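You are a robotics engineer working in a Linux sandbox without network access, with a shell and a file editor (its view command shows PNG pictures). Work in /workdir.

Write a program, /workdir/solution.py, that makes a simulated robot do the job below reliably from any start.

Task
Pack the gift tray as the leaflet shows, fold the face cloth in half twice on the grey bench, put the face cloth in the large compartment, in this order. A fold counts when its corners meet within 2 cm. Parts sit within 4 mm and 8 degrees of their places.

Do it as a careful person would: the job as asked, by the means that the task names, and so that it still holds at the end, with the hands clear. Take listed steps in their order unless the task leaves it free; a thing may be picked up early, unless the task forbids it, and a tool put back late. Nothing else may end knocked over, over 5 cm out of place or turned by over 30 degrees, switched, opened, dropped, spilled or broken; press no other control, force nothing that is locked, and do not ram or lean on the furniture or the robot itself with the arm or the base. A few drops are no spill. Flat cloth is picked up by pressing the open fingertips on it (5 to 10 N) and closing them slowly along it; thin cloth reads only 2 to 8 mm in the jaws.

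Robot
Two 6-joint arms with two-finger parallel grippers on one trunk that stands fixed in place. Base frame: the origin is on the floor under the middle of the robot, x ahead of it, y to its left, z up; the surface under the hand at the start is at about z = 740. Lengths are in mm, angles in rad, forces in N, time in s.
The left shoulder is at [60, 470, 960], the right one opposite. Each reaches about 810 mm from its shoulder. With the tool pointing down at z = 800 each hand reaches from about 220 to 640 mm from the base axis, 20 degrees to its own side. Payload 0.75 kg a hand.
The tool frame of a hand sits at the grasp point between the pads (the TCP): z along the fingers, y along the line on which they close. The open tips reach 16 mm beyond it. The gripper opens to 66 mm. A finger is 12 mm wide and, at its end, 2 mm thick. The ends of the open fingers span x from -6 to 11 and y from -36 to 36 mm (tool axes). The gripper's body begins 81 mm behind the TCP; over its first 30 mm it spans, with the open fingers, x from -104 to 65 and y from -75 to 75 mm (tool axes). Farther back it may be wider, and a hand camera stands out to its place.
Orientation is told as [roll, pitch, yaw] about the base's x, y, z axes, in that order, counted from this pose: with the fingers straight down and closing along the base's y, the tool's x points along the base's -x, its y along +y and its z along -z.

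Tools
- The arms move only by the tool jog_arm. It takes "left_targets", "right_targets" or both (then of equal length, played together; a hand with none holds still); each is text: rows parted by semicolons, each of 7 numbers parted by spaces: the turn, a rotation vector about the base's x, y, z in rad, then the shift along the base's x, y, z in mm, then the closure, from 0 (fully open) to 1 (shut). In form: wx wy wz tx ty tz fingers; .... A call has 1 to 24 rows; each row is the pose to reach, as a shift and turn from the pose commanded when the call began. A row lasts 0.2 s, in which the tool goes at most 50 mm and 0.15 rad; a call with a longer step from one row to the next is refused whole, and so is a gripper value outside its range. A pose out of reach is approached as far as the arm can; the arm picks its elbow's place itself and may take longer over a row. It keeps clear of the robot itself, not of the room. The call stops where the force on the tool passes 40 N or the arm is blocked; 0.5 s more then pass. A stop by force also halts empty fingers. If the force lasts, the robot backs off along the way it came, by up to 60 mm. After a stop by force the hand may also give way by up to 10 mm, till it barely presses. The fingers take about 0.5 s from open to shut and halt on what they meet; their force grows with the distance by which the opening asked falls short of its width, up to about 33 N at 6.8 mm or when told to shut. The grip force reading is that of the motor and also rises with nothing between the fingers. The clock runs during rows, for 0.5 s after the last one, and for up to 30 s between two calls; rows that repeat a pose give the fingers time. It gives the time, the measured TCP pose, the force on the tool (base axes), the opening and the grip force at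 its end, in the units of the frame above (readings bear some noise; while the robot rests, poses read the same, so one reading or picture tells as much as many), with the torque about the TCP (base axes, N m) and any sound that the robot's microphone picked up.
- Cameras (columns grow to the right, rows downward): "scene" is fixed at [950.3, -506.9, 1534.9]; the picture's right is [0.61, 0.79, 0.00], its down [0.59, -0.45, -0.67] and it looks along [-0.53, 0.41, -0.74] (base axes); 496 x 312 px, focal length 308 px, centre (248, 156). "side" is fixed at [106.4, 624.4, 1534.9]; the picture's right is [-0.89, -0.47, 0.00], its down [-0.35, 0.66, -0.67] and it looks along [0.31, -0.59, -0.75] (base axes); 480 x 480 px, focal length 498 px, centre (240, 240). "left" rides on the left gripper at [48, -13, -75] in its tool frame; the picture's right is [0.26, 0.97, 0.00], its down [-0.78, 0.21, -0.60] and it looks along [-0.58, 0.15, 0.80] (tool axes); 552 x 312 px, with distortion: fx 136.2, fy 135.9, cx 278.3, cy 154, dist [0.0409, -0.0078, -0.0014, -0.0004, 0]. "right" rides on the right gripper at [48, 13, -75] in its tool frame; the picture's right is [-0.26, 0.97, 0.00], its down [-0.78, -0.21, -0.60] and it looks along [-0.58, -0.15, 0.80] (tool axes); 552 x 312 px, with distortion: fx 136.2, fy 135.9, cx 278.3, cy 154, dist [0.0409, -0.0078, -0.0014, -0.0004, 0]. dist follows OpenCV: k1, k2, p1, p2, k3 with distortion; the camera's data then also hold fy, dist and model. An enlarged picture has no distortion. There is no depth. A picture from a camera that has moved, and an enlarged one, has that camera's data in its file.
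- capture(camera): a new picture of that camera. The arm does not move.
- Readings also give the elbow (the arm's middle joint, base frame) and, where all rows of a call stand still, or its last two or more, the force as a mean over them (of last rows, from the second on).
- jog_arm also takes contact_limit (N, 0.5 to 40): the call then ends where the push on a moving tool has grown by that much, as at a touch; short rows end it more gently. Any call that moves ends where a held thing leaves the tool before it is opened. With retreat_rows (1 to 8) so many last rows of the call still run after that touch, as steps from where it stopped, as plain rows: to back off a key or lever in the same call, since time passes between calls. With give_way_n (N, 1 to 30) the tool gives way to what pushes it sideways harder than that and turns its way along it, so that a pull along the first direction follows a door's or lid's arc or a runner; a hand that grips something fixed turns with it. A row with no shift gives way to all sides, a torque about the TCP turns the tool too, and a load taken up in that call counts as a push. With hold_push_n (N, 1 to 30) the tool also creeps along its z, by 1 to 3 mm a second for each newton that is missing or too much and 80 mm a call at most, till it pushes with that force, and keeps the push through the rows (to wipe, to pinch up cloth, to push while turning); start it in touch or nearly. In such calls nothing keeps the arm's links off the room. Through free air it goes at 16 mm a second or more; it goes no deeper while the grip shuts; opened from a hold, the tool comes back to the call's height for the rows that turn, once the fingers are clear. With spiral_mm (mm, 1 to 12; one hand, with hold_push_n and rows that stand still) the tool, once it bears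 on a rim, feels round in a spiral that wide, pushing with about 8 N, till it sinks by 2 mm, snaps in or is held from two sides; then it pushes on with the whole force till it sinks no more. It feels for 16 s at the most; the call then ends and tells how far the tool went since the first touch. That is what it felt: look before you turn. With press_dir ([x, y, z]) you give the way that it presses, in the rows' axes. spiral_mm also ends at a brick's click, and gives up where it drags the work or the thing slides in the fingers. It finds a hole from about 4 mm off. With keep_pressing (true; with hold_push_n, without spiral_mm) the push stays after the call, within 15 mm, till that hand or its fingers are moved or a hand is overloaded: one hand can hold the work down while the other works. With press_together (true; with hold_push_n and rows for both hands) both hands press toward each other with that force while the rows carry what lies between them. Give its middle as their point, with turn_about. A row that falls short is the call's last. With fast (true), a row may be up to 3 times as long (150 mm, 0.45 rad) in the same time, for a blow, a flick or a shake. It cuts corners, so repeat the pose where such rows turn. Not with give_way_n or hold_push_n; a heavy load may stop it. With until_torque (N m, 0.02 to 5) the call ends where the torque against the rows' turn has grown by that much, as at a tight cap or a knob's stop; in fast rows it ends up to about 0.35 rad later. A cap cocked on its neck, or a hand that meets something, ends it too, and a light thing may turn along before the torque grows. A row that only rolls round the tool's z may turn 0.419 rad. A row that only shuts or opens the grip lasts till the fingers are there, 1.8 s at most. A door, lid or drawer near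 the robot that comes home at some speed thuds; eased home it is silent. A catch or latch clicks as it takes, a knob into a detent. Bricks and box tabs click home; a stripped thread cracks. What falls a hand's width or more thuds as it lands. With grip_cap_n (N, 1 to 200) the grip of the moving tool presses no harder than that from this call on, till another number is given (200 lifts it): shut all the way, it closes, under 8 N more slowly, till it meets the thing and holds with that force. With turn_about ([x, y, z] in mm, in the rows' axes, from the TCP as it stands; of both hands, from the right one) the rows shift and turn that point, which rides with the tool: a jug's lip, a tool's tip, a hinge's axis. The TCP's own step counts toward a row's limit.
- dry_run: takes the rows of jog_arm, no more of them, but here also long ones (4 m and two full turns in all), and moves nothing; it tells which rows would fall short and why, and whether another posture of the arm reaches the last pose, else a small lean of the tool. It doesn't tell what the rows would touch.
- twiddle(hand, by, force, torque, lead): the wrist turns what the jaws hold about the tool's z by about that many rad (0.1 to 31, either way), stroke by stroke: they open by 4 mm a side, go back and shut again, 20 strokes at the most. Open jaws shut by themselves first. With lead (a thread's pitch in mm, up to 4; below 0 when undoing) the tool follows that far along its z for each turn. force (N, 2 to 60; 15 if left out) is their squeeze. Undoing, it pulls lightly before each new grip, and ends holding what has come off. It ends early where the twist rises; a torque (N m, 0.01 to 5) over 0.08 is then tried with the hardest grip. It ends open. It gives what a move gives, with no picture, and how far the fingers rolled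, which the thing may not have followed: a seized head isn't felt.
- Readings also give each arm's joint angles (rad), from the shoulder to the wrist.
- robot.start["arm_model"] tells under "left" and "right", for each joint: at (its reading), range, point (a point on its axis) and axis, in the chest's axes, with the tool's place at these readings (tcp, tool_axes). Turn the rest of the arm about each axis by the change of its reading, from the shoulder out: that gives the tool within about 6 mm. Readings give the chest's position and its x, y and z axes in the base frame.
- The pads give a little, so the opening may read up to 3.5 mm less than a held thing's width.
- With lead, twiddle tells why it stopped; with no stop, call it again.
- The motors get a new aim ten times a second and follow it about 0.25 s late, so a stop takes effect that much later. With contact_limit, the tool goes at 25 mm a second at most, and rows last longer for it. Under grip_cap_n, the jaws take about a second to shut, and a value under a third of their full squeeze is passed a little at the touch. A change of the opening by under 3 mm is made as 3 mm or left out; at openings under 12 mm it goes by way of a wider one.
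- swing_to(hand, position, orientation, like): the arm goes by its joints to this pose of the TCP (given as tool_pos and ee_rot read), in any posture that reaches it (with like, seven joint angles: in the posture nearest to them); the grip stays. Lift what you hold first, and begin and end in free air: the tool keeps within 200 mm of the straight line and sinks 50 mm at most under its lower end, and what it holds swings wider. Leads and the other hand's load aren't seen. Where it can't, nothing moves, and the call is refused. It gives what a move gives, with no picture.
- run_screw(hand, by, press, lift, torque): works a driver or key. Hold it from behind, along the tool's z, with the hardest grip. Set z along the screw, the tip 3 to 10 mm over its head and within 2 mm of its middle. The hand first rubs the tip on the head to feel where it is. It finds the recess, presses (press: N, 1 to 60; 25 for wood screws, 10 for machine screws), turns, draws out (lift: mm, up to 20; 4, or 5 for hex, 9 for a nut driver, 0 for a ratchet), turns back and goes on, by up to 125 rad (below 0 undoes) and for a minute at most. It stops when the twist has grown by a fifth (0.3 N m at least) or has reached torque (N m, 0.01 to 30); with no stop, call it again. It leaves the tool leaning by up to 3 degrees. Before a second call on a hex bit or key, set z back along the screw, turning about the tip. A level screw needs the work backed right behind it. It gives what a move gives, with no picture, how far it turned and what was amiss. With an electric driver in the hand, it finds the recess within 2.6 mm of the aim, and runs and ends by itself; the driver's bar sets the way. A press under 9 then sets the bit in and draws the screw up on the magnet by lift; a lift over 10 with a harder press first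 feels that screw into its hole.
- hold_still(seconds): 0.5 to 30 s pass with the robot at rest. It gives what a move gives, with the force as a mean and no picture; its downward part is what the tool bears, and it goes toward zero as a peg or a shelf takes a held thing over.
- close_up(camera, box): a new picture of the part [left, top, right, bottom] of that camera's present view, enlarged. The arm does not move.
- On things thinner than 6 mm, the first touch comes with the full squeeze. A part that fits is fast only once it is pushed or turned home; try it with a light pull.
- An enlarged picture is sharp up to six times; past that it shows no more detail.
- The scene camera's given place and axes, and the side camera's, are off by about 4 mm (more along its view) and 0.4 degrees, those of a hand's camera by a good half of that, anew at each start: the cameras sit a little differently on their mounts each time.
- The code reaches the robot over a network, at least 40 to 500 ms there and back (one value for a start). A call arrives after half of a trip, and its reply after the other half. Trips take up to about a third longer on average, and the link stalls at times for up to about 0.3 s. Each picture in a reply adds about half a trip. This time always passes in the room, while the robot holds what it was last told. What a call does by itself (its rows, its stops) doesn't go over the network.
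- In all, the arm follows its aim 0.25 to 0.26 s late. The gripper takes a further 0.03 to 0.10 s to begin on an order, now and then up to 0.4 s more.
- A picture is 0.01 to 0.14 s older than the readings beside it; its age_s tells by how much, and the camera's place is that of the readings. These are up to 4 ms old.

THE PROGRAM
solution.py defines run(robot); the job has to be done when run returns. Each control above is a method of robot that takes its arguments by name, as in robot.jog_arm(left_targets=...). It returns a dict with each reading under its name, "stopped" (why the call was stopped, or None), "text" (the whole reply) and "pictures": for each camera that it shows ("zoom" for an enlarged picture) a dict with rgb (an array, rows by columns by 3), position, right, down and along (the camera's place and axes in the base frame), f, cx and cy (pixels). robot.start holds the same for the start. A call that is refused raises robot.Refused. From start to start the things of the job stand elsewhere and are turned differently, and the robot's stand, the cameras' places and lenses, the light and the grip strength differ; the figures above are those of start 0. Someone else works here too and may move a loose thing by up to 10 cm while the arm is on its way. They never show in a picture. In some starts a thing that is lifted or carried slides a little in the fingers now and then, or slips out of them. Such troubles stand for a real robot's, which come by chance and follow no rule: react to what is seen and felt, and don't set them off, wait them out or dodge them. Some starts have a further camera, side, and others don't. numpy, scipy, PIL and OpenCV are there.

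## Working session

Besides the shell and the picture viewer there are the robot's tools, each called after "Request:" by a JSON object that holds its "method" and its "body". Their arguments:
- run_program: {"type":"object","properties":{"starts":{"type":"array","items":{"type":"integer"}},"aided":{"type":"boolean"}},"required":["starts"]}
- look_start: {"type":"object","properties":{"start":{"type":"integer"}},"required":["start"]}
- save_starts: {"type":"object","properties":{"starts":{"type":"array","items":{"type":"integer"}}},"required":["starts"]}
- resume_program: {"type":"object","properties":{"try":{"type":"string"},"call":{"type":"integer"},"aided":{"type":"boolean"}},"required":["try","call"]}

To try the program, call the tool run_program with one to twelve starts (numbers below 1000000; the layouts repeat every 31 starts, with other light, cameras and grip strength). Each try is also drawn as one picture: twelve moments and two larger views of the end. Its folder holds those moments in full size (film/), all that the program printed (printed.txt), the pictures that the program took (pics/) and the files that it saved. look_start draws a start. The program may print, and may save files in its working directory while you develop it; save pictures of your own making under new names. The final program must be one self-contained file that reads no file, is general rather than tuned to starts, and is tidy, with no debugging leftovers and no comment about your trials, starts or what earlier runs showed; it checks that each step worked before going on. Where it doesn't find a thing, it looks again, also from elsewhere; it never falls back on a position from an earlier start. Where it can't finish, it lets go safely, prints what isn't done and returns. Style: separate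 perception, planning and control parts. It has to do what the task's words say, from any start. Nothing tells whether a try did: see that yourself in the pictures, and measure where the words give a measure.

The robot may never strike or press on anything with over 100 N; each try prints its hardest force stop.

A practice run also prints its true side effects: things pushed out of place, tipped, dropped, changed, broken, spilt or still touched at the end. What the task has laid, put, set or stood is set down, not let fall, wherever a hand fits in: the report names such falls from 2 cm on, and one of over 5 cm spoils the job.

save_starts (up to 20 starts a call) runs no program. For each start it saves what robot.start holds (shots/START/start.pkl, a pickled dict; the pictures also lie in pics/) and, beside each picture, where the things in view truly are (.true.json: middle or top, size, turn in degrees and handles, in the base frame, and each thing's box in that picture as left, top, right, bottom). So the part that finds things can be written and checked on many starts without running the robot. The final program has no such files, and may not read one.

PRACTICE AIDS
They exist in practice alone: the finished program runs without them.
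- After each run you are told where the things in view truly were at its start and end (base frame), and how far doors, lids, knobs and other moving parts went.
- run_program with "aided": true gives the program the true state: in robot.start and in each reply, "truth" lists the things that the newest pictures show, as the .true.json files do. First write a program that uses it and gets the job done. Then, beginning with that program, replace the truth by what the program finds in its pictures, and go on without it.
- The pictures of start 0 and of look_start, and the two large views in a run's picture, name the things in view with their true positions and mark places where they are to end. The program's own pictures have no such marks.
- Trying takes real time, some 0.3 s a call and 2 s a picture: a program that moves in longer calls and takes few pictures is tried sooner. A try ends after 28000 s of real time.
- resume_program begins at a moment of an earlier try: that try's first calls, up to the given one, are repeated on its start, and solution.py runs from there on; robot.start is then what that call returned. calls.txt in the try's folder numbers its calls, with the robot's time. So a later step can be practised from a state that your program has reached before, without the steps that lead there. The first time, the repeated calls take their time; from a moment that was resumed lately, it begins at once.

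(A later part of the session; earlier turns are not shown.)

```bash
cd /workdir && cat exp/f2.py exp/f1.py exp/ck.py tools/mkc.sh tools/show.sh
```

```text
@staged
def run(cell,stage):
    f=Folder(cell); L,R=cell.left,cell.right; m=cell.motion
    o=f.survey(R,f.site-[68,68],4,0.); c,s=o.box(); print('BOX',s); f.log('TWICE')
    k=c[0]; P=k.at(*AT); mid=k.at(s[1]/2,s[0]/2); yaw=k.yaw-np.pi/2
    p=reachable(R.arm,make_pose(P,BENCH+50,yaw+TURN)); cell.travel(R,p,66); m.settle({R:p},2)
    f.pinch(R,p,GAP,(0.,-4.,-8.)); shot(cell,'pinch',(*mid,760),120)
    tray=cell.world.place_of(cell.tray); off=turn(UP*(yaw_of(tray)-yaw))[:2,:2]@(P-mid); G=apply(tray,LARGE_COMPARTMENT)[:2]+off
    st=R.pose
    def at(P,z,y): return reachable(R.arm,make_pose(P,BENCH+z,y+TURN))
    cell.go(R,[at(st[:2],HIGH,yaw)],step=12); f.log('up'); shot(cell,'up',(*mid,790),120)
    cell.go(R,[at(G,HIGH,yaw_of(tray))],step=22); f.log('over'); shot(cell,'over',(*G,790),140); 
    cell.go(R,[at(G,40,yaw_of(tray))],step=10); f.log('low')
    m.follow({R:[at(G,LOW,yaw_of(tray))]},step=8,press=True); f.log('laid'); shot(cell,'laid',(*G,760),140)
    m.set_jaws({R:GAP},rows=8); f.log('open')
    cell.go(R,[raised(R.pose,50),at(G,200,0)],step=14); f.survey(R,G,4,0.); shot(cell,'end',(*G,760),140); f.log('END')
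@staged
def run(cell,stage):
    order=[None,'packed','arranged','hem','once','twice']; k=order.index(stage); f=Folder(cell); L,R=cell.left,cell.right
    if k<1:
        cell.calibrate_cameras(); cell.survey_tray(); Packer(cell).run(); cell.rest(L,R); ck_dump(cell,'packed')
    if k<3:
        pair=f.find_hem()
        if not f.take_hem(pair): print('HEM FAILED'); return
        ck_dump(cell,'hem')
    if k<4:
        if not f.fold_once(): print('FOLD1 FAILED'); return
        ck_dump(cell,'once')
    if k<5:
        o=f.survey(L,f.site-[68,0],2,np.pi); shot(cell,'once',(*f.site-[68,0],750),170); c,s=o.box(); print('BOX',s,o.area/s.prod(),[(x.place,x.flaw) for x in o.corners(30,4.5)]); f.log('ONCE')
        if not f.fold_twice(c): print('FOLD2 FAILED'); return
        ck_dump(cell,'twice')
    o=f.survey(R,f.site-[68,68],4,0.); shot(cell,'twice',(*f.site-[68,68],750),120); c,s=o.box(); print('BOX',s,o.area/s.prod(),[(x.place,x.flaw) for x in o.corners(30,6.5)]); f.log('TWICE')
    if not f.stow(c,s): print('STOW FAILED'); return
    P=apply(cell.world.place_of(cell.tray),LARGE_COMPARTMENT)
    o=f.survey(R,P[:2],4,0.); shot(cell,'end',P,150); c,s=o.box(); print('BOX',s,o.area/s.prod()); f.log('END'); cell.rest(L,R)

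_log=Folder.log
def _log2(s,tag):
    _log(s,tag)
    if tag in('arc','stow'): h=s.cell.left if tag=='arc' else s.cell.right; shot(s.cell,tag,h.pose[:3]*[1,1,0]+[0,0,790],150)
Folder.log=_log2

# ---- checkpoints
def ck_dump(cell,stage):
    b=cell.motion.robot; w=cell.world; r=cell.motion.call('hold_still',seconds=0.5)
    names=[k for k in w.belief.blocks if not isinstance(k,Thing)]; idx=np.concatenate([w.belief.blocks[k] for k in names+[cell.tray]])
    s={k:v for k,v in b.start.items() if k not in('text','truth')}; s['pictures']={k:{a:(c.shape if a=='rgb' else c) for a,c in p.items()} for k,p in s['pictures'].items()}
    d=dict(t=r['t'],j=list(r['right_joint angles']),stage=stage,start=s,names=names,mean=w.belief.mean[idx],spread=w.belief.spread[np.ix_(idx,idx)],tray=cell.tray.base,
        contents=[(t.shape.name,p) for t,p in cell.tray.contents.items()],hands={n:(h.lead,h.gap,h.pressing) for n,h in cell.motion.hands.items()},n=b.n)
    pickle.dump(d,open('ck_%s.pkl'%stage,'wb')); print('CHECKPOINT',stage,'own call',b.n,'t',r['t']); sys.stdout.flush()
def ck_load(robot):
    import base64,zlib
    now=robot.start; all_=pickle.loads(zlib.decompress(base64.b64decode(CKS)))
    d=min(all_,key=lambda d:abs(d['t']-now.get('t',0))+100*norm(np.array(d['j'])-now['right_joint angles']) if 't' in now else 0)
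    b=Spy(robot); s=d['start']
    for p in s['pictures'].values(): p['rgb']=np.zeros(p['rgb'],np.uint8)
    b.start=s; cell=Cell(b); w=cell.world
    for h in cell.motion.hands.values(): h.read(now); h.lead,h.gap,h.pressing=d['hands'][h.name]
    w.belief=Belief()
    for k in d['names']+[cell.tray]: w.belief.fade(k,0,np.zeros(6))
    w.belief.mean,w.belief.spread=d['mean'],d['spread']; cell.tray.base=d['tray']
    shapes={x.name:x for x in(DISH,RACK,SOAP,LIGHT)}
    for n,p in d['contents']: cell.tray.contents[Thing(shapes[n])]=p
    print('RESUMED',d['run'],d['stage'],d['t'],now.get('t'))
    return b,cell,d['stage']
def _cor(s,tag=''):
    b=s.motion.robot; l=b.last; c=[x for x in b.truth or [] if x['name']=='face cloth']; txt=''
    if c:
        C=np.array(c[0]['own_corners']); txt='%s %s %s'%(C.astype(int).tolist(),c[0]['lies_open'],c[0]['top_z'])
        d=norm(C[:,None,:2]-C[:,:2])
        if d.max()<60: txt+=' SPREAD %.0f'%d.max()
    print('%-8s n%d t%.0f'%(tag,b.n,b.t),txt,*['| %s %s o%.1f Fz%.0f'%(h.name[0],h.pose.round(1)[:3],h.opening,l[h.name+'_wrist_force'][2]) for h in s.hands[::-1] if h.pose[2]<1000 or h.opening<30]); sys.stdout.flush()
Folder.log=_cor
def shot(cell,name,P,r=170):
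    b=cell.motion.robot; b.zoom('side' if 'side' in b.start['pictures'] else 'scene',P,r,name)
_outline=Folder.outline
def _spy_outline(s,hand,centre,radius,layers=1):
    keep=[]; look=s.eyes.look
    s.eyes.look=lambda *a,**k:(keep.append(look(*a,**k)),keep[-1])[1]
    try: o=_outline(s,hand,centre,radius,layers)
    finally: del s.eyes.look
    v=keep[0]; cam=s.world.camera(v); n=s.motion.robot.n
    pickle.dump((v.rgb.round().clip(0,255).astype(np.uint8),cam,v.focal,v.centre,v.truth),open('v%03d_%s.pkl'%(n,hand.name),'wb'))
    plan=Plan(centre-radius,centre+radius,radius/150); z=BENCH+LAYER*(layers+.5)/2
    im=np.nan_to_num(plan.drawn(v,cam,v.rgb,z)); im=np.ascontiguousarray((255*(im/255).clip(0,1)**.7).astype(np.uint8)[:300,:300])
    for p,cl in zip(o.points,o.clear): im[tuple(((p-plan.low)/plan.cell).round().astype(int)[::-1].clip(0,299))]=(255,255,0) if cl else (255,0,0)
    for c in [x for x in v.truth or [] if x['name']=='face cloth']:
        for k,p in enumerate(c['own_corners']): cv2.circle(im,tuple(int(a) for a in (p[:2]-plan.low)/plan.cell),3,(255,0,0) if k>1 else (0,255,0),1)
    raw=cv2.resize((255*(v.rgb/255).clip(0,1)**.7).astype(np.uint8),(531,300))
    Image.fromarray(np.hstack([im.transpose(1,0,2)[::-1,::-1],raw])).save('o%03d_%s.jpg'%(n,hand.name),quality=90)
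    return o
Folder.outline=_spy_outline
def staged(f):
    def run(robot):
        sys.stdout=open('out.txt','w')
        if robot.start.get('t',0)>1 or 'arm_model' not in robot.start: b,cell,stage=ck_load(robot)
        else: b=Spy(robot); cell=Cell(b); stage=None
        try: f(cell,stage)
        except Exception:
            import traceback; traceback.print_exc(file=sys.stdout)
        pickle.dump(FITS,open('fits.pkl','wb')); b.done()
    return run
#!/bin/sh
cd /workdir
python3 - <<'PY'
import glob,pickle,zlib,base64,os
out=[]
for f in sorted(glob.glob('runs/*/ck_*.pkl'))[-150:]:
    d=pickle.load(open(f,'rb')); d['run']=f.split('/')[1]; out.append(d)
open('tmp/_cks.py','w').write('\nCKS=%r\n'%base64.b64encode(zlib.compress(pickle.dumps(out[::-1]))).decode())
PY
cat src/*.py exp/dbg.py exp/spy2.py tmp/_cks.py exp/ck.py "$@" > solution.py; python3 -m py_compile solution.py
#!/bin/sh
cd /workdir; r=${1:-$(ls -d runs/* | tail -1)}; sed -n '/CHECKPOINT packed\|RESUMED/,$p' $r/out.txt | sed 's/np.float64//g; s/array//g; s/\([0-9]\.[0-9][0-9]\)[0-9]*/\1/g' | cut -c1-250
```

```bash
cd /workdir && cat src/a_geometry.py src/b_models.py src/c_perception2.py src/d_planning.py src/d_planning2.py
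```

```text
"""Pack the gift tray, fold the face cloth twice and lay it in the large compartment.

Lengths are in mm and angles in rad. A frame is a 4 x 4 matrix. A pose is the vector
[x, y, z, yaw, lean_x, lean_y] of the fingertips of a tool that points down but for its lean.
"""
import itertools

import cv2
import numpy as np
from scipy import ndimage
from scipy.spatial import ConvexHull
from scipy.spatial.transform import Rotation

BENCH = 740.0
HANDS = ("left", "right")


class Trouble(Exception):
    """A step that could not be done."""


# ======================================================================== geometry

UP = np.array([0.0, 0.0, 1.0])
TOOL_DOWN = np.diag([-1.0, 1.0, -1.0])
FINGERTIPS = np.array([3.3, 0.0, 16.0])
WRIST = np.array([0.0, 0.0, -200.0])


def turn(vector):
    return cv2.Rodrigues(np.array(vector, float))[0]


def turn_vector(axes):
    return Rotation.from_matrix(axes).as_rotvec()


def nearest_turn(matrix):
    u, _, v = np.linalg.svd(matrix)
    return u @ v


def norm(vector):
    return np.linalg.norm(vector, axis=-1)


def unit(vector):
    return vector / np.maximum(norm(vector), 1e-9)[..., None]


def cross(first, second):
    """The cross product of vectors in a plane."""
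    return first[..., 0] * second[..., 1] - first[..., 1] * second[..., 0]


def wrap(angle, period=2 * np.pi):
    return (angle + period / 2) % period - period / 2


def heading(angle):
    return np.array([np.cos(angle), np.sin(angle)])


def angle_of(vector):
    return np.arctan2(vector[1], vector[0])


def frame(origin, axes=np.eye(3)):
    result = np.eye(4)
    result[:3, :3], result[:3, 3] = axes, origin
    return result


def level_frame(x, y, z, yaw):
    return frame([x, y, z], turn(UP * yaw))


def nudge(change):
    """The frame of a small shift and turn."""
    return frame(change[:3], turn(change[3:6]))


def inverse(rigid):
    return frame(-rigid[:3, :3].T @ rigid[:3, 3], rigid[:3, :3].T)


def apply(rigid, points):
    return points @ rigid[:3, :3].T + rigid[:3, 3]


def yaw_of(rigid):
    return angle_of(rigid[:, 0])


def tilt_of(rigid):
    return np.arccos(np.clip(rigid[2, 2], -1, 1))


def make_pose(place, z, yaw, lean=(0.0, 0.0)):
    return np.array([place[0], place[1], z, yaw, lean[0], lean[1]])


def raised(pose, by):
    return pose + np.array([0, 0, by, 0, 0, 0])


def tool_frame(pose):
    axes = turn([pose[5], -pose[4], 0]) @ turn(UP * pose[3]) @ TOOL_DOWN
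    return frame(pose[:3] - axes @ FINGERTIPS, axes)


def drawn_back(pose, by):
    """The pose moved backward along the fingers."""
    return pose - np.r_[by * tool_frame(pose)[:3, 2], 0, 0, 0]


def wrist_of(pose):
    return apply(tool_frame(pose), WRIST)


def swung(pose, goal):
    """The pose with the goal's place and yaw that is reached from the given one by the wrist alone."""
    result = np.r_[goal[:2], pose[2], goal[3], pose[4:]]
    for _ in range(6):
        miss = wrist_of(result) - wrist_of(pose)
        result += np.r_[0, 0, -miss[2], 0, miss[:2] / norm(FINGERTIPS - WRIST)]
    return result


def pose_of(tool, near_yaw):
    pointing = tool[:3, 2]
    lean = unit(pointing[:2]) * np.arccos(np.clip(-pointing[2], -1, 1))
    yaw = angle_of((turn([-lean[1], lean[0], 0]) @ tool[:3, :3] @ TOOL_DOWN)[:, 0])
    return np.r_[apply(tool, FINGERTIPS), near_yaw + wrap(yaw - near_yaw), lean]


class Arm:
    """Kinematics of one arm."""

    JOINTS = [0, 1, 3, 4, 5, 6]

    def __init__(self, model, chest):
        self.zero = np.array(model["at"])[self.JOINTS]
        self.points = np.array(model["point"])[self.JOINTS] + chest
        self.axes = unit(np.array(model["axis"])[self.JOINTS])
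        self.tool = frame(np.array(model["tcp"]) + chest, nearest_turn(np.array(model["tool_axes"]).T))
        self.shoulder = self.points[1]

    def links(self, joints):
        link = np.eye(4)
        for point, axis, angle in zip(self.points, self.axes, joints - self.zero):
            axes = turn(axis * angle)
            link = link @ frame(point - axes @ point, axes)
            yield link

    def tool_at(self, joints):
        *_, last = self.links(joints)
        return last @ self.tool

    def joints_for(self, target, joints):
        """The joint angles near the given ones that bring the tool nearest to the target."""
        for _ in range(25):
            links = list(self.links(joints))
            tool = links[-1] @ self.tool
            miss = np.r_[target[:3, 3] - tool[:3, 3], 200 * turn_vector(target[:3, :3] @ tool[:3, :3].T)]
            if norm(miss) < 0.02:
                break
            axes = np.array([link[:3, :3] @ axis for link, axis in zip(links, self.axes)])
            points = np.array([apply(link, point) for link, point in zip(links, self.points)])
            slopes = np.hstack([np.cross(axes, tool[:3, 3] - points), 200 * axes]).T
            step = np.linalg.solve(slopes.T @ slopes + 25 * np.eye(6), slopes.T @ miss)
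            joints = joints + step / max(1.0, abs(step).max() / 0.3)
        return joints

    def bearing(self, place):
        return angle_of(np.asarray(place)[:2] - self.shoulder[:2])

    def stretch(self, pose):
        """How far the wrist is from the shoulder in this pose."""
        return norm(wrist_of(pose) - self.shoulder)


# ================================================================= the things' shapes

def block(x, y, z):
    """Corners of the box with these three ranges."""
    return np.array(list(itertools.product(x, y, z)), float)


def ring(radius, z, centre=(0.0, 0.0), count=32):
    return np.array([[*(centre + radius * heading(a)), z] for a in np.arange(count) * 2 * np.pi / count])


def rounded_block(length, width, height, corner, foot, brim):
    """Points of a box on z = 0 whose upright, lower and upper edges are rounded with these radii."""
    centres = itertools.product((corner - length / 2, length / 2 - corner), (corner - width / 2, width / 2 - corner))
    levels = [(z, radius * inset) for rise, inset in ((0, 1), (0.3, 0.3), (1, 0))
              for z, radius in ((rise * foot, foot), (height - rise * brim, brim))]
    points = np.vstack([ring(corner - inset, z, centre, 16) for centre in centres for z, inset in levels])
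    return points[ConvexHull(points).vertices]


def rim(length, width, z, centre=(0.0, 0.0)):
    """Points every few mm round a level rectangle."""
    xs, ys = (middle + np.linspace(-size / 2, size / 2, int(size / 3)) for middle, size in zip(centre, (length, width)))
    return np.vstack([block(xs, ys[[0, -1]], [z]), block(xs[[0, -1]], ys, [z])])


class Shape:
    """Convex pieces, and the mix of log red, green and blue that is higher inside them than around them.

    Steps of that mix outside its span come from shading or from other things.
    """

    def __init__(self, name, size, pieces, contrast, colours=(), hollows=(), span=(-9, 9)):
        self.name, self.size, self.pieces = name, np.array(size, float), pieces
        self.contrast, self.span, self.colours, self.hollows = np.array(contrast), span, colours, hollows

    @property
    def body(self):
        """Points whose hull is what the shape hides."""
        points = np.vstack(self.pieces)
        return np.vstack([points, points * [1, 1, 0]]) if self is LIGHT else points


def finger_pieces(gap):
    """The ends of both fingers, in the tool's frame."""
    finger = np.array([[-1.6, 0.2, 16], [8.2, 0.2, 16], [-1.6, 2.2, 16], [8.2, 2.2, 16],
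                       [-13, 3.3, -16], [14.4, 3.3, -16], [-13, 17.2, -16], [14.4, 17.2, -16]])
    return [(finger + [0, gap / 2, 0]) * [1, side, 1] for side in (1, -1)]


INSERT_TOP, TRAY_FLOOR, WELLS_X, WELLS_Y = 11.4, 4.0, -93.2, 79.5
LARGE_COMPARTMENT = np.array([50.0, 0.0, TRAY_FLOOR])
INSERT_WINDOW = [block((-141.5, -44.5), (-107, 107), [z]) for z in (INSERT_TOP, 28)]
TRAY_WALLS = np.vstack([rim(287, 217, 28), rim(100, 217, 28, (WELLS_X, 0))])
TRAY = Shape("gift tray", (290, 220, 28), [block((-145, 145), (-108.6, 108.6), (0, 28))], (0.4, 0, -1),
             ["brown", "teal", "pink"],
             [block((WELLS_X - 30.4, WELLS_X + 30.4), (-52.2, 52.2), [INSERT_TOP]),
              ring(20, INSERT_TOP, (WELLS_X, WELLS_Y)), ring(20, INSERT_TOP, (WELLS_X, -WELLS_Y))])
DISH = Shape("soap dish", (102, 58, 18), [rounded_block(102, 58, 18, 8.5, 5, 2)], (-1, 1, 0), ["teal"], span=(-0.02, 0.18))
RACK = Shape("slatted rack", (88, 48, 23),
             [block((-44, 44), (16 * side, 24 * side), (0, 16.5)) for side in (1, -1)]
             + [block((x - 4.8, x + 4.8), (-24, 24), (16.5, 23)) for x in np.linspace(-39.2, 39.2, 5)],
             (1, 0, -1), ["brown"])
SOAP = Shape("guest soap", (66, 44, 22), [rounded_block(66, 44, 22, 3.5, 3, 3)], (1.2, -0.7, 0.5), ["pink"])
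LIGHT = Shape("tea light", (38, 38, 24), [ring(18.9, 24)], (1, -1, 0), ["pink"])
FINGERS = Shape("fingers", (0, 0, 0), [], (-0.3, -0.3, -0.3))


class Corner:
    """A square corner of the cloth. The cloth fills the quarter turn that follows yaw; a low flaw marks a clear one."""

    def __init__(self, place, yaw, flaw=0.0):
        self.place, self.yaw, self.flaw = place, yaw, flaw

    def at(self, first, second):
        """The place that lies so far along its first and its second edge."""
        return self.place + first * heading(self.yaw) + second * heading(self.yaw + np.pi / 2)


class ClothOutline:
    """The outline that the cloth has in a view if it lies at the level z: points 1 mm apart, anticlockwise."""

    def __init__(self, view, camera, centre, radius, z):
        plan = Plan(centre - radius, centre + radius, 1.0)
        mask = (plan.drawn(view, camera, view.coloured(["purple"]), z) > 0.5).astype(np.uint8)
        mask = cv2.morphologyEx(cv2.morphologyEx(mask, cv2.MORPH_CLOSE, plan.disc(5)), cv2.MORPH_OPEN, plan.disc(3))
        self.area = float(mask.sum())
        self.points, self.clear = np.zeros((0, 2)), np.zeros(0, bool)
        if self.area < 600:
            return
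        points = ndimage.gaussian_filter1d(plan.outlines(mask)[0][::-1], 1.2, axis=0, mode="wrap")
        lengths = np.r_[0, np.cumsum(norm(np.diff(points, axis=0)))]
        self.points = np.array([np.interp(np.arange(lengths[-1]), lengths, column) for column in points.T]).T
        outward = unit(np.roll(self.points, -3, axis=0) - np.roll(self.points, 3, axis=0))[:, ::-1] * [1, -1]
        beside = np.c_[self.points + 6 * outward, np.full(len(outward), z)]
        level = view.sample((view.log - view.white).mean(axis=2), view.pixels(apply(inverse(camera), beside))[None])[0]
        self.clear = (level > -0.82) & (abs(self.points - centre) < radius - 3).all(axis=1)

    def corners(self, arm=36, bluntness=3.5):
        """The places where two straight stretches of that length meet squarely, the clearest first."""
        count = len(self.points)
        if count < 3 * arm:
            return []
        lines, flaws = [], 0.0
        for way in (1, -1):
            index = (np.arange(count)[:, None] + way * np.arange(int(1.5 * bluntness) + 1, arm)) % count
            stretch = self.points[index]
            middle = stretch.mean(axis=1)
            along = unit(np.einsum("k,nkc->nc", np.linspace(-1, 1, index.shape[1]), stretch))
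            lines.append((middle, along))
            bend = abs(cross(along[:, None], stretch - middle[:, None])).max(axis=1)
            flaws = flaws + (bend / 2.0) ** 2 + 12 * (1 - self.clear[index].mean(axis=1))
        (first_middle, first), (second_middle, second) = lines
        sine = cross(first, second)
        places = first_middle + first * (cross(second_middle - first_middle, second) / np.maximum(sine, 0.1))[:, None]
        skew = np.arctan2(sine, (first * second).sum(axis=1)) - np.pi / 2
        flaws = flaws + (skew / 0.2) ** 2 + (norm(places - self.points) / bluntness) ** 2
        best = np.flatnonzero((flaws < 9) & (flaws == ndimage.minimum_filter1d(flaws, arm, mode="wrap")))
        return sorted((Corner(places[k], angle_of(first[k]) + skew[k] / 2, flaws[k]) for k in best),
                      key=lambda corner: corner.flaw)

    def box(self):
        """The corners of the least rectangle round the outline, anticlockwise from the far right one, and its sides."""
        centre, sides, degrees = cv2.minAreaRect(self.points.astype(np.float32))
        yaw = wrap(np.radians(degrees), np.pi / 2)
        sides = np.array(sides if abs(wrap(np.radians(degrees) - yaw, np.pi)) < 1 else sides[::-1])
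        corners = [Corner(centre + x * sides[0] / 2 * heading(yaw) + y * sides[1] / 2 * heading(yaw + np.pi / 2),
                          yaw + (k + 1) * np.pi / 2) for k, (x, y) in enumerate(((1, -1), (1, 1), (-1, 1), (-1, -1)))]
        return corners, sides


# ======================================================================== planning

WORK_AREA = (np.array([235.0, -640.0]), np.array([700.0, 640.0]))
REACH = 588.0
CARRY_HEIGHT = 40.0
TRAVEL_Z = BENCH + 125
GRIP_HEIGHT = {DISH: 8.5, RACK: 13.0, SOAP: 7.0, LIGHT: 10.0}
RELEASE_HEIGHT = {DISH: 2.0, RACK: 5.0, SOAP: 1.5, LIGHT: 1.5}
SEAT_DEPTH = {DISH: 7.5, RACK: 15.0, SOAP: 0.0, LIGHT: 7.5}
GRIPPER_BODY = block((-104, 65), (-75, 75), (-111, -81))
RESTING = {"left": make_pose((300, 250), 1020, 0.0, (0.15, 0)), "right": make_pose((300, -290), 1020, 0.0, (0.15, 0))}


def lookouts(hand):
    """Poses from which a hand's camera sees its side of the bench."""
    rest = RESTING[hand]
    side = np.sign(rest[1])
    return [rest, rest + [0, 0, 20, 0, 0.4, 0], make_pose((330, 470 * side), 1040, 0.0, (0.35, 0)),
            make_pose((340, 110 * side), 1000, 0.0, (0.4, -0.2 * side))]


def turned_near(pose, arm):
    """The pose with its yaw counted so that the wrist need not wind round."""
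    bearing = arm.bearing(pose)
    return np.r_[pose[:3], bearing + wrap(pose[3] - bearing), pose[4:]]


def viewpoint(arm, place, distance, yaw=None):
    """The most upright pose in which a hand's camera has a place on the bench in clear view."""
    bearing = arm.bearing(place)
    for lean in np.arange(0, 1.0, 0.04):
        pose = drawn_back(make_pose(place, BENCH, bearing if yaw is None else yaw, lean * heading(bearing)), distance)
        pose[:3] -= (36 - 0.1 * distance) * tool_frame(pose)[:3, 0]
        if arm.stretch(pose) <= REACH:
            break
    return turned_near(pose, arm)


def strain(arm, pose, far):
    """How awkward a pose near the bench is. The gripper should stay short of x = far, where the leaflet leans."""
    body = apply(tool_frame(pose), GRIPPER_BODY)
    winding = abs(wrap(pose[3] - arm.bearing(pose)))
    if arm.stretch(pose) > REACH or body[:, 2].min() < BENCH + 35 or winding > 2.7:
        return np.inf
    return norm(pose[4:]) + 0.1 * winding + max(0.0, (body[:, 0] - 0.5 * (body[:, 2] - BENCH)).max() - far) / 40


def best_pose(arm, place, z, yaws, far, present, sideways=(0.0,)):
    """The least awkward pose at a place that has one of the yaws and leans about its closing line, and its strain.

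    Of two that are about as good, it is the one nearer to the present pose.
    """
    choices = []
    for yaw, lean, side in itertools.product(yaws, np.arange(-0.9, 0.91, 0.05), sideways):
        pose = turned_near(make_pose(place, z, yaw, lean * heading(yaw) + side * heading(yaw + np.pi / 2)), arm)
        choices.append((strain(arm, pose, far) + 4 * abs(side), pose))
    cost, pose = min(choices, key=lambda choice: choice[0] + 0.03 * abs(choice[1][3] - present[3]))
    return pose, cost


def grasp_pose(arm, shape, place, far, present):
    """Where the fingers take a part across its width, and the pose's strain."""
    yaws = np.arange(12) * np.pi / 6 if shape is LIGHT else yaw_of(place) + np.array([0, np.pi])
    return best_pose(arm, place[:2, 3], place[2, 3] + GRIP_HEIGHT[shape], yaws, far, present, (0, -0.1, 0.1, -0.2, 0.2))


def finger_room(pose, width, gap, obstacles):
    """How far the nearest obstacle point is from the space in which the fingers close from gap to width."""
    x, y, z = apply(inverse(tool_frame(pose)), obstacles).T
    rise = FINGERTIPS[2] - z
    return np.max([-rise, abs(x - FINGERTIPS[0]) - 5 - 0.27 * rise, width / 2 - 2 - abs(y),
                   abs(y) - gap / 2 - 2.2 - 0.47 * rise], axis=0).min()


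def cramped_grasp(arm, shape, place, gap, obstacles):
    """Where the fingers take a part that lies, maybe tilted, among obstacles, and the pose's strain."""
    lean = -unit(place[:2, 2]) * min(tilt_of(place), 0.5)
    yaws = np.arange(12) * np.pi / 6 if shape is LIGHT else yaw_of(place) + np.array([0, np.pi])
    shifts = [0] if shape is LIGHT else shape.size[0] * np.array([0, -0.22, 0.22])
    choices = []
    for yaw, shift, height in itertools.product(yaws, shifts, (GRIP_HEIGHT[shape], shape.size[2] - 5.5)):
        spot = apply(place, np.array([shift, 0, height]))
        pose = turned_near(make_pose(spot, spot[2], yaw, lean), arm)
        room = finger_room(pose, shape.size[1], gap, obstacles)
        choices.append((strain(arm, pose, np.inf) + max(0.0, 3 - room) / 3 + abs(shift) / 60 + height / 50, pose))
    cost, pose = min(choices, key=lambda choice: choice[0])
    return pose, cost


def placing_pose(arm, held, goal, yaws):
    """The pose that brings a held part to its goal, turned by that one of the yaws which suits the arm best."""
    poses = [pose_of(goal @ level_frame(0, 0, 0, yaw) @ inverse(held), arm.bearing(goal[:2, 3])) for yaw in yaws]
    return min(poses, key=lambda pose: abs(pose[3] - arm.bearing(pose)) + max(0.0, arm.stretch(pose) - REACH) / 5)


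def relay_goal(giver, taker, shape, held, clutter, front):
    """A free place on the bench at which one arm can set a held part down and the other can take it."""
    choices = []
    for x, y, yaw in itertools.product(front + np.arange(0, 200, 12), np.arange(-168, 169, 14), np.radians([90, 110, 70, 130, 50])):
        reach = norm(np.array([x, y]) - taker.shoulder[:2])
        if reach > REACH + 70:
            continue
        goal = level_frame(x, y, BENCH, yaw)
        local = abs(apply(inverse(goal), clutter)[:, :2]) - shape.size[:2] / 2 - [0, 14]
        room = min(norm(np.maximum(local, 0)).min(initial=35), 35)
        pose = placing_pose(giver, held, goal, (0, np.pi))
        if room > 3 and giver.stretch(pose) <= REACH:
            edge = max(0.0, front + 22 + abs(heading(yaw)[0]) * shape.size[0] / 2 - x)
            choices.append((max(0.0, reach - REACH + 8) / 30 + (35 - room) ** 2 / 250 + edge / 40
                            + 0.3 * abs(yaw - np.pi / 2) + reach / 2000, goal))
    if not choices:
        raise Trouble("no free place between the arms")
    return min(choices, key=lambda choice: choice[0])[1]


def carry_path(start, end, lift, tall, radius, front):
    """Poses from above start to above end that keep low, going round tall things where that is not far.

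    lift is the fingertips' height over the held part's foot; tall holds points on the tops of tall things.
    """
    def sampled(via):
        corners = np.array([start[:2], via, end[:2]])
        lengths = np.r_[0, np.cumsum(norm(np.diff(corners, axis=0)) + 1e-6)]
        along = np.linspace(0, lengths[-1], int(lengths[-1] / 28) + 2)
        places = np.array([np.interp(along, lengths, column) for column in corners.T]).T
        gaps = norm(places[:, None] - tall[:, :2]) - radius
        return places, (tall[:, 2] + 12 - 2 * np.maximum(gaps, 0)).max(axis=1, initial=BENCH + CARRY_HEIGHT)

    middle = (start[:2] + end[:2]) / 2
    vias = [np.maximum(middle + [dx, dy], [front + 10, -np.inf]) for dx in range(-150, 91, 30) for dy in (-50, 0, 50)]
    places, heights = min((sampled(via) for via in [middle, *vias]), key=lambda route: (
        norm(np.diff(route[0], axis=0)).sum() + 3 * (route[1] - BENCH - CARRY_HEIGHT).sum()))
    shares = np.linspace(0, 1, len(places))[:, None]
    return list(np.c_[places, heights + lift, start[3:] + shares * (end[3:] - start[3:])])


CLOTH = 272.0
LAYER = 6.0
OWN_SIDE = {"left": 1, "right": -1}


def reachable(arm, pose):
    """The pose, leaned away from the shoulder as far as it takes to reach it."""
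    away = np.r_[0, 0, 0, 0, 0.02 * heading(arm.bearing(pose))]
    while arm.stretch(pose) > REACH and norm(pose[4:]) < 1:
        pose = pose + away
    return turned_near(pose, arm)


def corner_pair(seen):
    """Of the corners seen from two places, the likeliest two ends of one hem, anticlockwise; or None.

    A corner that lies on the bench shows at the same place from both; the tip of a raised fold does not.
    """
    corners = [Corner(corner.place, corner.yaw, corner.flaw + 4) for corner in seen[0] + seen[1]]
    for first, second in itertools.product(*seen):
        apart = norm(first.place - second.place)
        if apart < 16:
            corners.append(Corner((first.place + second.place) / 2, first.yaw + wrap(second.yaw - first.yaw) / 2,
                                  (first.flaw + second.flaw) / 2 + (apart / 8) ** 2))
    choices = []
    for first, second in itertools.permutations(corners, 2):
        line = second.place - first.place
        bends = abs(wrap(np.array([first.yaw, second.yaw - np.pi / 2]) - angle_of(line)))
        if 140 < norm(line) < CLOTH + 25 and bends.max() < 1.25:
            cost = first.flaw + second.flaw + max(0.0, CLOTH - 25 - norm(line)) / 20 + (bends ** 2).sum()
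            choices.append((cost + abs(wrap(angle_of(line) - np.pi / 2)) / 2, first, second))
    return min(choices, key=lambda choice: choice[0])[1:] if choices else None


def edge_pose(arm, corner, side, inside, back, z, lean):
    """A pose by the left (side 1) or right (side -1) end of a hem that closes along it, the camera beyond it.

    It lies inside from the side edge and back from the hem, and leans inward.
    """
    inward, backward = corner.yaw + np.pi / 2 * np.array([side > 0, side < 0])
    place = corner.place + inside * heading(inward) + back * heading(backward)
    return reachable(arm, make_pose(place, z, backward, lean * heading(inward)))
```

```bash
cd /workdir && cat src/c_perception.py
```

```text
# ====================================================================== perception

class View:
    """An undistorted picture with its camera's data."""

    def __init__(self, camera, picture, joints=None, opening=None):
        self.camera, self.joints, self.opening = camera, joints, opening
        self.read_frame = camera_frame(picture)
        self.focal, self.centre = picture["f"], np.array([picture["cx"], picture["cy"]]) - 0.5
        self.rgb = cv2.GaussianBlur(picture["rgb"].astype(np.float32), (0, 0), 0.7)
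        self.log = np.log(self.rgb + 12)
        tint = np.ptp(self.log, axis=2)
        level = self.log.mean(axis=2)
        self.white = np.median(self.log[(tint < max(0.16, np.percentile(tint, 3))) & (level > 4.3)]
                               if ((tint < 0.16) & (level > 4.3)).mean() > 0.03 else np.full((1, 3), 5.0), axis=0)
        dark = (level < min(self.white.mean() - 0.62, 4.35)) & (tint < 0.2)
        self.robot = cv2.dilate(cv2.morphologyEx(dark.astype(np.uint8), cv2.MORPH_OPEN, np.ones((5, 5))),
                                np.ones((5, 5)))

    def pixels(self, points):
        """Where points in the camera's axes show."""
        return self.centre + self.focal * points[..., :2] / np.maximum(points[..., 2:], 1.0)

    def sample(self, image, pixels):
        """The image at these pixels; NaN outside it."""
        maps = pixels.astype(np.float32)
        return cv2.remap(image.astype(np.float32), maps[..., 0], maps[..., 1], cv2.INTER_LINEAR,
                         borderMode=cv2.BORDER_CONSTANT, borderValue=(np.nan,) * 4)

    def coloured(self, colours):
        """Mask of the pixels of some colour classes."""
        log = cv2.GaussianBlur(self.log, (0, 0), 0.7) - self.white
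        red, blue, level = log[..., 0] - log[..., 1], log[..., 2] - log[..., 1], log.mean(axis=2)
        masks = {"teal": (red < -0.13) & (blue > -0.2) & (blue < 0.1),
                 "brown": (red - blue > 0.24) & (red > 0.06) & (blue < -0.11) & (blue < -0.6 * red),
                 "pink": (red > 0.11) & (blue > -0.4 * red - 0.05) & (blue < 0.55 * red),
                 "purple": (blue > 0.14) & (red > 0.06) & (blue > 0.9 * red)}
        return np.any([masks[colour] for colour in colours], axis=0) & (level > -1.45)


def camera_frame(picture):
    return frame(picture["position"], nearest_turn(np.array([picture[k] for k in ("right", "down", "along")]).T))


class Plan:
    """A map of the bench as seen from above."""

    def __init__(self, low, high, cell):
        self.low, self.cell = np.array(low, float), cell
        self.places = np.stack(np.meshgrid(*(np.arange(a, b, cell) for a, b in zip(low, high))), axis=-1)

    def drawn(self, view, camera, image, z):
        """The image laid on the level z; NaN where the view does not reach."""
        points = np.concatenate([self.places, np.full(self.places.shape[:2] + (1,), z)], axis=-1)
        return view.sample(image, view.pixels(apply(inverse(camera), points)).clip(-9, 9999))

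    def disc(self, diameter):
        return cv2.getStructuringElement(cv2.MORPH_ELLIPSE, (int(diameter / self.cell) | 1,) * 2)

    def outlines(self, mask):
        """The outlines of the mask's patches, the largest first."""
        found = cv2.findContours(mask.astype(np.uint8), cv2.RETR_EXTERNAL, cv2.CHAIN_APPROX_NONE)[0]
        return [self.low + self.cell * c[:, 0] for c in sorted(found, key=cv2.contourArea, reverse=True)]


def stencils(shape, yaw, cell):
    """Pairs of masks: where the shape's colour should show from above, and where it should not."""
    border = 20 if shape is TRAY else 11
    half = int((norm(shape.size[:2]) / 2 + border) / cell) + 1
    grid = np.stack(np.meshgrid(*[np.arange(-half, half + 1) * cell] * 2), axis=-1)
    x, y = grid @ heading(yaw), grid @ heading(yaw + np.pi / 2)
    beyond = norm(grid) - 19 if shape is LIGHT else np.maximum(abs(x) - shape.size[0] / 2, abs(y) - shape.size[1] / 2)
    inside, outside = beyond < -1, (beyond > 3) & (beyond < border)
    if shape is not TRAY:
        return [(inside, outside)]
    insert = (abs(x - WELLS_X) < 46) & (abs(y) < 104)
    cut_out = (abs(x - WELLS_X) < 27) & (abs(y) < 49)
    return [(inside & ~insert, outside), (cut_out, insert & (abs(x - WELLS_X) > 30))]


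def sightings(view, camera, shape, low, high, count=3):
    """Places in an area that look like the shape, as (score, place, yaw), the likeliest first."""
    margin = shape.size[0] / 2 + 25
    plan = Plan(np.asarray(low) - margin, np.asarray(high) + margin, 5.0 if shape is TRAY else 2.5)
    z = BENCH + shape.size[2] * (1.0 if shape is LIGHT else 0.5)
    seen = (plan.drawn(view, camera, view.robot, z) < 0.5).astype(np.float32)
    mask = (plan.drawn(view, camera, view.coloured(shape.colours), z) > 0.5).astype(np.float32)
    if shape is not TRAY:
        mask = cv2.morphologyEx(mask, cv2.MORPH_CLOSE, plan.disc(17))

    def share(stencil):
        kernel = (stencil / stencil.sum()).astype(np.float32)
        visible, coloured = (cv2.filter2D(image, -1, kernel, borderType=cv2.BORDER_CONSTANT)
                             for image in (seen, mask * seen))
        return (coloured + 0.15 * (1 - visible)) / (visible + 0.3 * (1 - visible))

    yaws = [0.0] if shape is LIGHT else np.radians(np.arange(0, 360 if shape is TRAY else 180, 7.5))
    scores = [np.mean([share(inside) - share(outside) for inside, outside in stencils(shape, yaw, plan.cell)], axis=0)
              for yaw in yaws]
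    best, which = np.max(scores, axis=0), np.argmax(scores, axis=0)
    best[~((plan.places >= low) & (plan.places <= high)).all(axis=2)] = 0
    result = []
    while len(result) < count and best.max() > 0.42:
        peak = np.unravel_index(best.argmax(), best.shape)
        result.append((best[peak], plan.places[peak], yaws[which[peak]]))
        best[norm(plan.places - plan.places[peak]) < 0.45 * (shape.size[0] + shape.size[1])] = 0
    return result


def covered_bench(world, views, plan, colours):
    """Mask of the cells that show one of the colours in some view and bare bench in none."""
    result = np.zeros(plan.places.shape[:2], bool)
    for z in (BENCH + 3, BENCH + 22):
        taken, bare = np.zeros_like(result), np.zeros_like(result)
        for view in views:
            camera = world.camera(view)
            shown = plan.drawn(view, camera, view.coloured(colours), z)
            taken |= shown > 0.5
            bare |= (shown < 0.5) & (plan.drawn(view, camera, view.robot, z) < 0.5)
        result |= taken & ~bare
    return cv2.morphologyEx(result.astype(np.uint8), cv2.MORPH_OPEN, plan.disc(12)) > 0


def flat_outline(piece, to_camera):
    """The piece's corners that make its outline, in order, and where they lie in the picture plane."""
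    points = apply(to_camera, piece)
    flat = points[:, :2] / np.maximum(points[:, 2:], 1.0)
    order = cv2.convexHull((flat * 1000).astype(np.float32), returnPoints=False)[:, 0]
    return piece[order], flat[order]


def covered(flat_points, outline, margin=0.0):
    """Which points of the picture plane lie within a convex outline."""
    sides = unit(np.roll(outline, -1, axis=0) - outline)
    return (cross(sides, flat_points[:, None] - outline) > -margin).all(axis=1)


def rim_points(piece, to_camera, spacing):
    """Points along the piece's outline, with their places and outward normals in the picture plane."""
    corners, flat = flat_outline(piece, to_camera)
    following = np.roll(corners, -1, axis=0)
    lengths = np.maximum(norm(following - corners), 1e-6)
    ends = np.cumsum(lengths)
    along = np.arange(spacing / 2, ends[-1], spacing)
    side = np.searchsorted(ends, along)
    points = following[side] + (corners - following)[side] * ((ends[side] - along) / lengths[side])[:, None]
    tangents = unit(np.roll(flat, -1, axis=0) - flat)[side]
    seen = apply(to_camera, points)
    ahead = seen[:, 2] > 15
    return points[ahead], seen[ahead, :2] / seen[ahead, 2:], (tangents[:, ::-1] * [1, -1])[ahead]


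def visible_rims(view, thing, to_camera, screens):
    """Points of the thing's outline that nothing hides, with their outward normals in the picture."""
    shape = thing.shape
    pieces = finger_pieces(view.opening) if shape is FINGERS else shape.pieces
    outlines = [flat_outline(piece, to_camera)[1] for piece in pieces]
    pixel = 1 / view.focal
    groups = []
    for k, piece in enumerate(pieces):
        points, flat, normals = rim_points(piece, to_camera, 1.2 if shape is FINGERS else shape.size[1] / 30)
        free = points[:, 2] > (-12 if shape is FINGERS else thing.sunk - 0.1)
        for other in outlines[:k] + outlines[k + 1:]:
            free &= ~covered(flat + 3 * pixel * normals, other, 1.5 * pixel)
        groups.append((points[free], flat[free], normals[free]))
    if shape is TRAY:
        floor, brim = INSERT_WINDOW
        for piece, window, sign in [(floor, brim, -1), (brim, floor, -1)] + [(cut, brim, 1) for cut in shape.hollows]:
            points, flat, normals = rim_points(piece, to_camera, 3.0 if sign > 0 else 5.0)
            free = covered(flat, flat_outline(window, to_camera)[1], -3 * pixel)
            groups.append((points[free], flat[free], sign * normals[free]))
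    points, flat, normals = (np.concatenate(column) for column in zip(*groups))
    pixels = view.centre + view.focal * flat
    free = ((pixels > 6) & (pixels < np.array(view.robot.shape[::-1]) - 7)).all(axis=1)
    for screen in screens:
        free &= ~covered(flat, screen, 4 * pixel)
    if shape is not FINGERS:
        free[free] = view.robot[tuple(pixels[free].round().astype(int).T[::-1])] == 0
    return points[free], pixels[free], normals[free]


def find_edges(view, shape, pixels, normals, reach):
    """How far along each normal the shape's edge lies, in pixels; NaN where none shows within reach."""
    offsets = np.arange(-np.ceil(reach.max()) - 5, np.ceil(reach.max()) + 5.1, 0.5)
    lines = pixels[:, None] + offsets[:, None] * normals[:, None]
    profile = view.sample(((view.log - view.white) @ shape.contrast).clip(*shape.span), lines)
    if shape is not FINGERS:
        profile[~(view.sample(view.robot, lines) < 0.5)] = np.nan
    smooth = ndimage.uniform_filter1d(np.nan_to_num(profile), 4, axis=1) + 0 * profile
    steps = np.nan_to_num(smooth[:, 6:-14] + smooth[:, 7:-13] - smooth[:, 14:-6] - smooth[:, 15:-5]) / 2
    middles = offsets[10:-10]
    steps[abs(middles) > reach[:, None] + 0.5] = 0
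    best = np.argmax(steps * np.exp(-0.5 * (middles / reach[:, None]) ** 2), axis=1)
    rows = np.arange(len(pixels))
    colours = np.nan_to_num(view.sample(view.rgb, lines))[rows[:, None], best[:, None] + np.arange(4, 17)]
    across = colours[:, :2].mean(axis=1) - colours[:, -2:].mean(axis=1)
    slopes = np.einsum("nkc,nc->nk", -np.diff(colours, axis=1), across)
    slopes = np.maximum(slopes - 0.3 * slopes.max(axis=1, keepdims=True), 0) + 1e-9
    fine = slopes @ np.arange(-2.75, 3, 0.5) / slopes.sum(axis=1)
    return np.where(steps[rows, best] > 0.07, middles[best] + fine, np.nan)


class Belief:
    """A Gaussian over named blocks of small corrections."""

    def __init__(self):
        self.blocks, self.mean, self.spread = {}, np.zeros(0), np.zeros((0, 0))

    def fade(self, name, keep, deviations):
        """Keeps a share of what is known of a block and adds fresh doubt."""
        if name not in self.blocks:
            self.blocks[name] = len(self.mean) + np.arange(len(deviations))
            self.mean = np.pad(self.mean, (0, len(deviations)))
            self.spread = np.pad(self.spread, (0, len(deviations)))
        index = self.blocks[name]
        self.mean[index] *= keep
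        self.spread[index] *= keep
        self.spread[:, index] *= keep
        self.spread[index, index] += np.square(deviations)


class Thing:
    """A thing's place: in the base frame, or in the tool's frame of the hand that holds it.

    sunk is how deep it sits in something else; contents gives the places, in its frame, of the things in it.
    """

    def __init__(self, shape):
        self.shape, self.base, self.holder = shape, None, None
        self.sunk, self.contents = 0.0, {}


class World:
    """What is known of the arms' errors and the things' places, and its upkeep from pictures."""

    JOINT_ERROR = np.radians([1.2, 1.0, 1.2, 3.0, 2.0, 2.0])
    JOINT_PLAY = np.radians([0.08, 0.08, 0.1, 0.2, 0.2, 0.2])
    MOUNT_ERROR = [2.5, 2.5, 2.5, 0.003, 0.003, 0.003]

    def __init__(self, start):
        self.arms = {hand: Arm(start["arm_model"][hand], np.array(start["chest position"])) for hand in HANDS}
        self.joints = {hand: np.array(start[hand + "_joint angles"])[Arm.JOINTS] for hand in HANDS}
        self.openings = {hand: start[hand + "_opening"] for hand in HANDS}
        self.mounts = {hand: inverse(self.arms[hand].tool_at(self.joints[hand]))
                       @ camera_frame(start["pictures"][hand]) for hand in HANDS}
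        self.belief = Belief()
        self.belief.fade("scene", 0, [4, 4, 6, 0.007, 0.007, 0.007])
        for hand in HANDS:
            self.belief.fade((hand, "joints"), 0, self.JOINT_ERROR)
            self.belief.fade((hand, "play"), 0, self.JOINT_PLAY)
            self.belief.fade((hand, "mount"), 0, self.MOUNT_ERROR)

    def part(self, name, mean=None):
        return (self.belief.mean if mean is None else mean)[self.belief.blocks[name]]

    def joint_offsets(self, hand, mean=None):
        return self.part((hand, "joints"), mean) + self.part((hand, "play"), mean)

    def arm_moved(self, hand, joints):
        """Takes a new reading; joints that have moved may sit differently in their play."""
        moved = norm(joints - self.joints[hand])
        keep = np.exp(-moved / 0.25)
        self.belief.fade((hand, "play"), keep, self.JOINT_PLAY * np.sqrt(1 - keep ** 2))
        self.belief.fade((hand, "joints"), 1, np.full(6, 0.0012 * np.sqrt(moved)))
        self.joints[hand] = joints

    def tool(self, hand):
        return self.arms[hand].tool_at(self.joints[hand] + self.joint_offsets(hand))

    def camera(self, view, mean=None):
        if view.camera not in HANDS:
            return view.read_frame @ nudge(self.part(view.camera, mean))
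        arm = self.arms[view.camera]
        error = arm.tool_at(view.joints + self.joint_offsets(view.camera, mean)) @ inverse(arm.tool_at(view.joints))
        return error @ view.read_frame @ nudge(self.part((view.camera, "mount"), mean))

    def place_of(self, thing):
        own = thing.base @ nudge(self.part(thing))
        return self.tool(thing.holder) @ own if thing.holder else own

    def put(self, thing, base, deviations, holder=None, sunk=0.0):
        thing.base, thing.holder, thing.sunk = base, holder, sunk
        self.belief.fade(thing, 0, deviations)

    def lay(self, thing, place, yaw, doubt, z=BENCH):
        """Notes that the thing lies level at about this place."""
        self.put(thing, level_frame(*place, z, yaw), [doubt, doubt, 0.2, 0.002, 0.002, min(doubt / 60, 0.3)])

    def jostled(self, thing):
        """Notes that the thing may have been pushed a little."""
        self.belief.fade(thing, 1, [2.5, 2.5, 0, 0, 0, 0.012])

    def to_camera(self, view, things, mean):
        """Each thing's frame in the camera's axes."""
        from_base = inverse(self.camera(view, mean))
        result = []
        for thing in things:
            own = np.eye(4) if thing.shape is FINGERS else thing.base @ nudge(self.part(thing, mean))
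            if thing.holder or thing.shape is FINGERS:
                result.append(inverse(self.mounts[view.camera] @ nudge(self.part((view.camera, "mount"), mean))) @ own)
            else:
                result.append(from_base @ own)
        return result

    def fit(self, view, things, reaches, guess=None):
        """Fits the things' outlines, given from front to back, to the picture's edges.

        Returns the new mean and spread and, for each thing, the share of its outline that was found.
        """
        names = [(view.camera, kind) for kind in ("joints", "play", "mount")] if view.camera in HANDS else [view.camera]
        index = np.concatenate([self.belief.blocks[name] for name in names + things if name in self.belief.blocks])
        prior = np.linalg.inv(self.belief.spread)
        mean = self.belief.mean.copy() if guess is None else guess
        for reach in reaches:
            edges = self.edges(view, things, mean, reach)
            found = np.concatenate([~np.isnan(edge[3]) for edge in edges])
            doubt, wide = (np.concatenate([edge[k] for edge in edges]) for k in (4, 5))
            misses = self.misses(view, things, edges, mean)
            slopes = np.zeros((len(misses), len(mean)))
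            for k in index:
                slopes[:, k] = (self.misses(view, things, edges, mean + 1e-5 * np.eye(len(mean))[k]) - misses) / 1e-5
            step = np.zeros(len(mean))
            for scale in np.maximum([wide, wide / 2, wide / 3, wide / 4], 0.7):
                weights = found / (1 + ((misses + slopes @ step) / scale) ** 2) ** 2 / doubt ** 2
                information = prior + slopes.T * weights @ slopes
                step = np.linalg.solve(information, prior @ (self.belief.mean - mean) - slopes.T @ (weights * misses))
            mean = mean + step
        close = np.split(found & (abs(misses + slopes @ step) < 1.5), np.cumsum([len(e[0]) for e in edges])[:-1])
        return mean, np.linalg.inv(information), [part.sum() / max(len(part), 25) for part in close]

    def edges(self, view, things, mean, reach):
        result, screens = [], []
        if view.camera in HANDS and things[0].shape is not FINGERS:
            to_camera = self.to_camera(view, [Thing(FINGERS)], mean)[0]
            screens = [flat_outline(piece, to_camera)[1] for piece in finger_pieces(view.opening)]
        for thing, to_camera in zip(things, self.to_camera(view, things, mean)):
            screens += [flat_outline(other.shape.body, to_camera @ place)[1] for other, place in thing.contents.items()]
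            points, pixels, normals = visible_rims(view, thing, to_camera, screens)
            scale = view.focal / apply(to_camera, points)[:, 2]
            wide = np.clip(reach * scale, 2.5, 45)
            offsets = find_edges(view, thing.shape, pixels, normals, wide) if len(points) else np.zeros(0)
            doubt = np.hypot(0.35, 0.2 * scale) * np.sqrt(1 + len(points) / 12)
            result.append((points, pixels, normals, offsets, doubt, wide))
            if thing.shape is not FINGERS:
                screens.append(flat_outline(thing.shape.body, to_camera)[1])
        return result

    def misses(self, view, things, edges, mean):
        return np.concatenate([((view.pixels(apply(to_camera, points)) - pixels) * normals).sum(axis=1)
                               - np.nan_to_num(offsets) for to_camera, (points, pixels, normals, offsets, *_)
                               in zip(self.to_camera(view, things, mean), edges)])

    def update(self, view, things, reach, guess=None, least=0.5):
        """Takes the fit in if every thing was found within reach and the result is believable."""
        reaches = [reach, *np.geomspace(reach, 1.0, int(2 * np.log(reach)) + 2), 0.5]
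        mean, spread, shares = self.fit(view, things, reaches, guess)
        change = mean - self.belief.mean
        if min(shares) < least or change @ np.linalg.solve(self.belief.spread, change) > 60:
            return False
        self.belief.mean, self.belief.spread = mean, (spread + spread.T) / 2
        return True

    def update_at(self, view, thing, place, yaw, level=True):
        """Updates with a thing that was sighted, moved or not: level on the bench, or else lying on something."""
        before = (thing.base, self.belief.mean.copy(), self.belief.spread.copy())
        period = 2 * np.pi if thing.shape is TRAY else np.pi
        turned = 0.0 if thing.shape is LIGHT else wrap(yaw - yaw_of(thing.base), period)
        guess = self.belief.mean.copy()
        guess[self.belief.blocks[thing]] = [*apply(inverse(thing.base), np.array([*place, BENCH]))[:2], 0, 0, 0, turned]
        if level and abs(thing.base[2, 3] - BENCH) < 1 and self.update(view, [thing], 8, guess):
            return True
        if level:
            self.lay(thing, place, yaw, 20)
        else:
            eye, spot = self.camera(view)[:3, 3], np.array([*place, BENCH + thing.shape.size[2] / 2])
            spot += (eye - spot) * 12 / (eye[2] - spot[2])
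            self.put(thing, level_frame(*spot[:2], BENCH + 12, yaw), [12, 12, 9, 0.2, 0.2, 0.25])
        if self.update(view, [thing], 8):
            return True
        thing.base, self.belief.mean, self.belief.spread = before
        return False

    def outline_points(self, thing):
        half = thing.shape.size / 2
        return apply(self.place_of(thing), block((-half[0], half[0]), (-half[1], half[1]), (0, 2 * half[2])))


class Eyes:
    """Takes pictures."""

    def __init__(self, robot, world):
        self.robot, self.world = robot, world

    def look(self, camera, points=None, margin=12):
        """A picture of the camera's whole view, or of the part in which the points show."""
        first = self.robot.start["pictures"][camera]
        size = np.array(first["rgb"].shape[1::-1], float)
        low, high = np.zeros(2), size
        if points is not None:
            place = self.world.tool(camera) @ self.world.mounts[camera] if camera in HANDS else camera_frame(first)
            seen = apply(inverse(place), points)
            pixels = [first["cx"], first["cy"]] + first["f"] * seen[:, :2] / np.maximum(seen[:, 2:], 10)
            low, high = (pixels.min(axis=0) - margin).clip(0, size), (pixels.max(axis=0) + margin).clip(0, size)
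            half = size / 2 * np.clip(max((high - low) / size), 0.3, 1.0)
            middle = ((low + high) / 2).clip(half, size - half)
            low, high = middle - half, middle + half
        reply = self.robot.close_up(camera=camera, box=[round(float(value), 1) for value in (*low, *high)])
        return View(camera, reply["pictures"]["zoom"], self.world.joints.get(camera), self.world.openings.get(camera))
```

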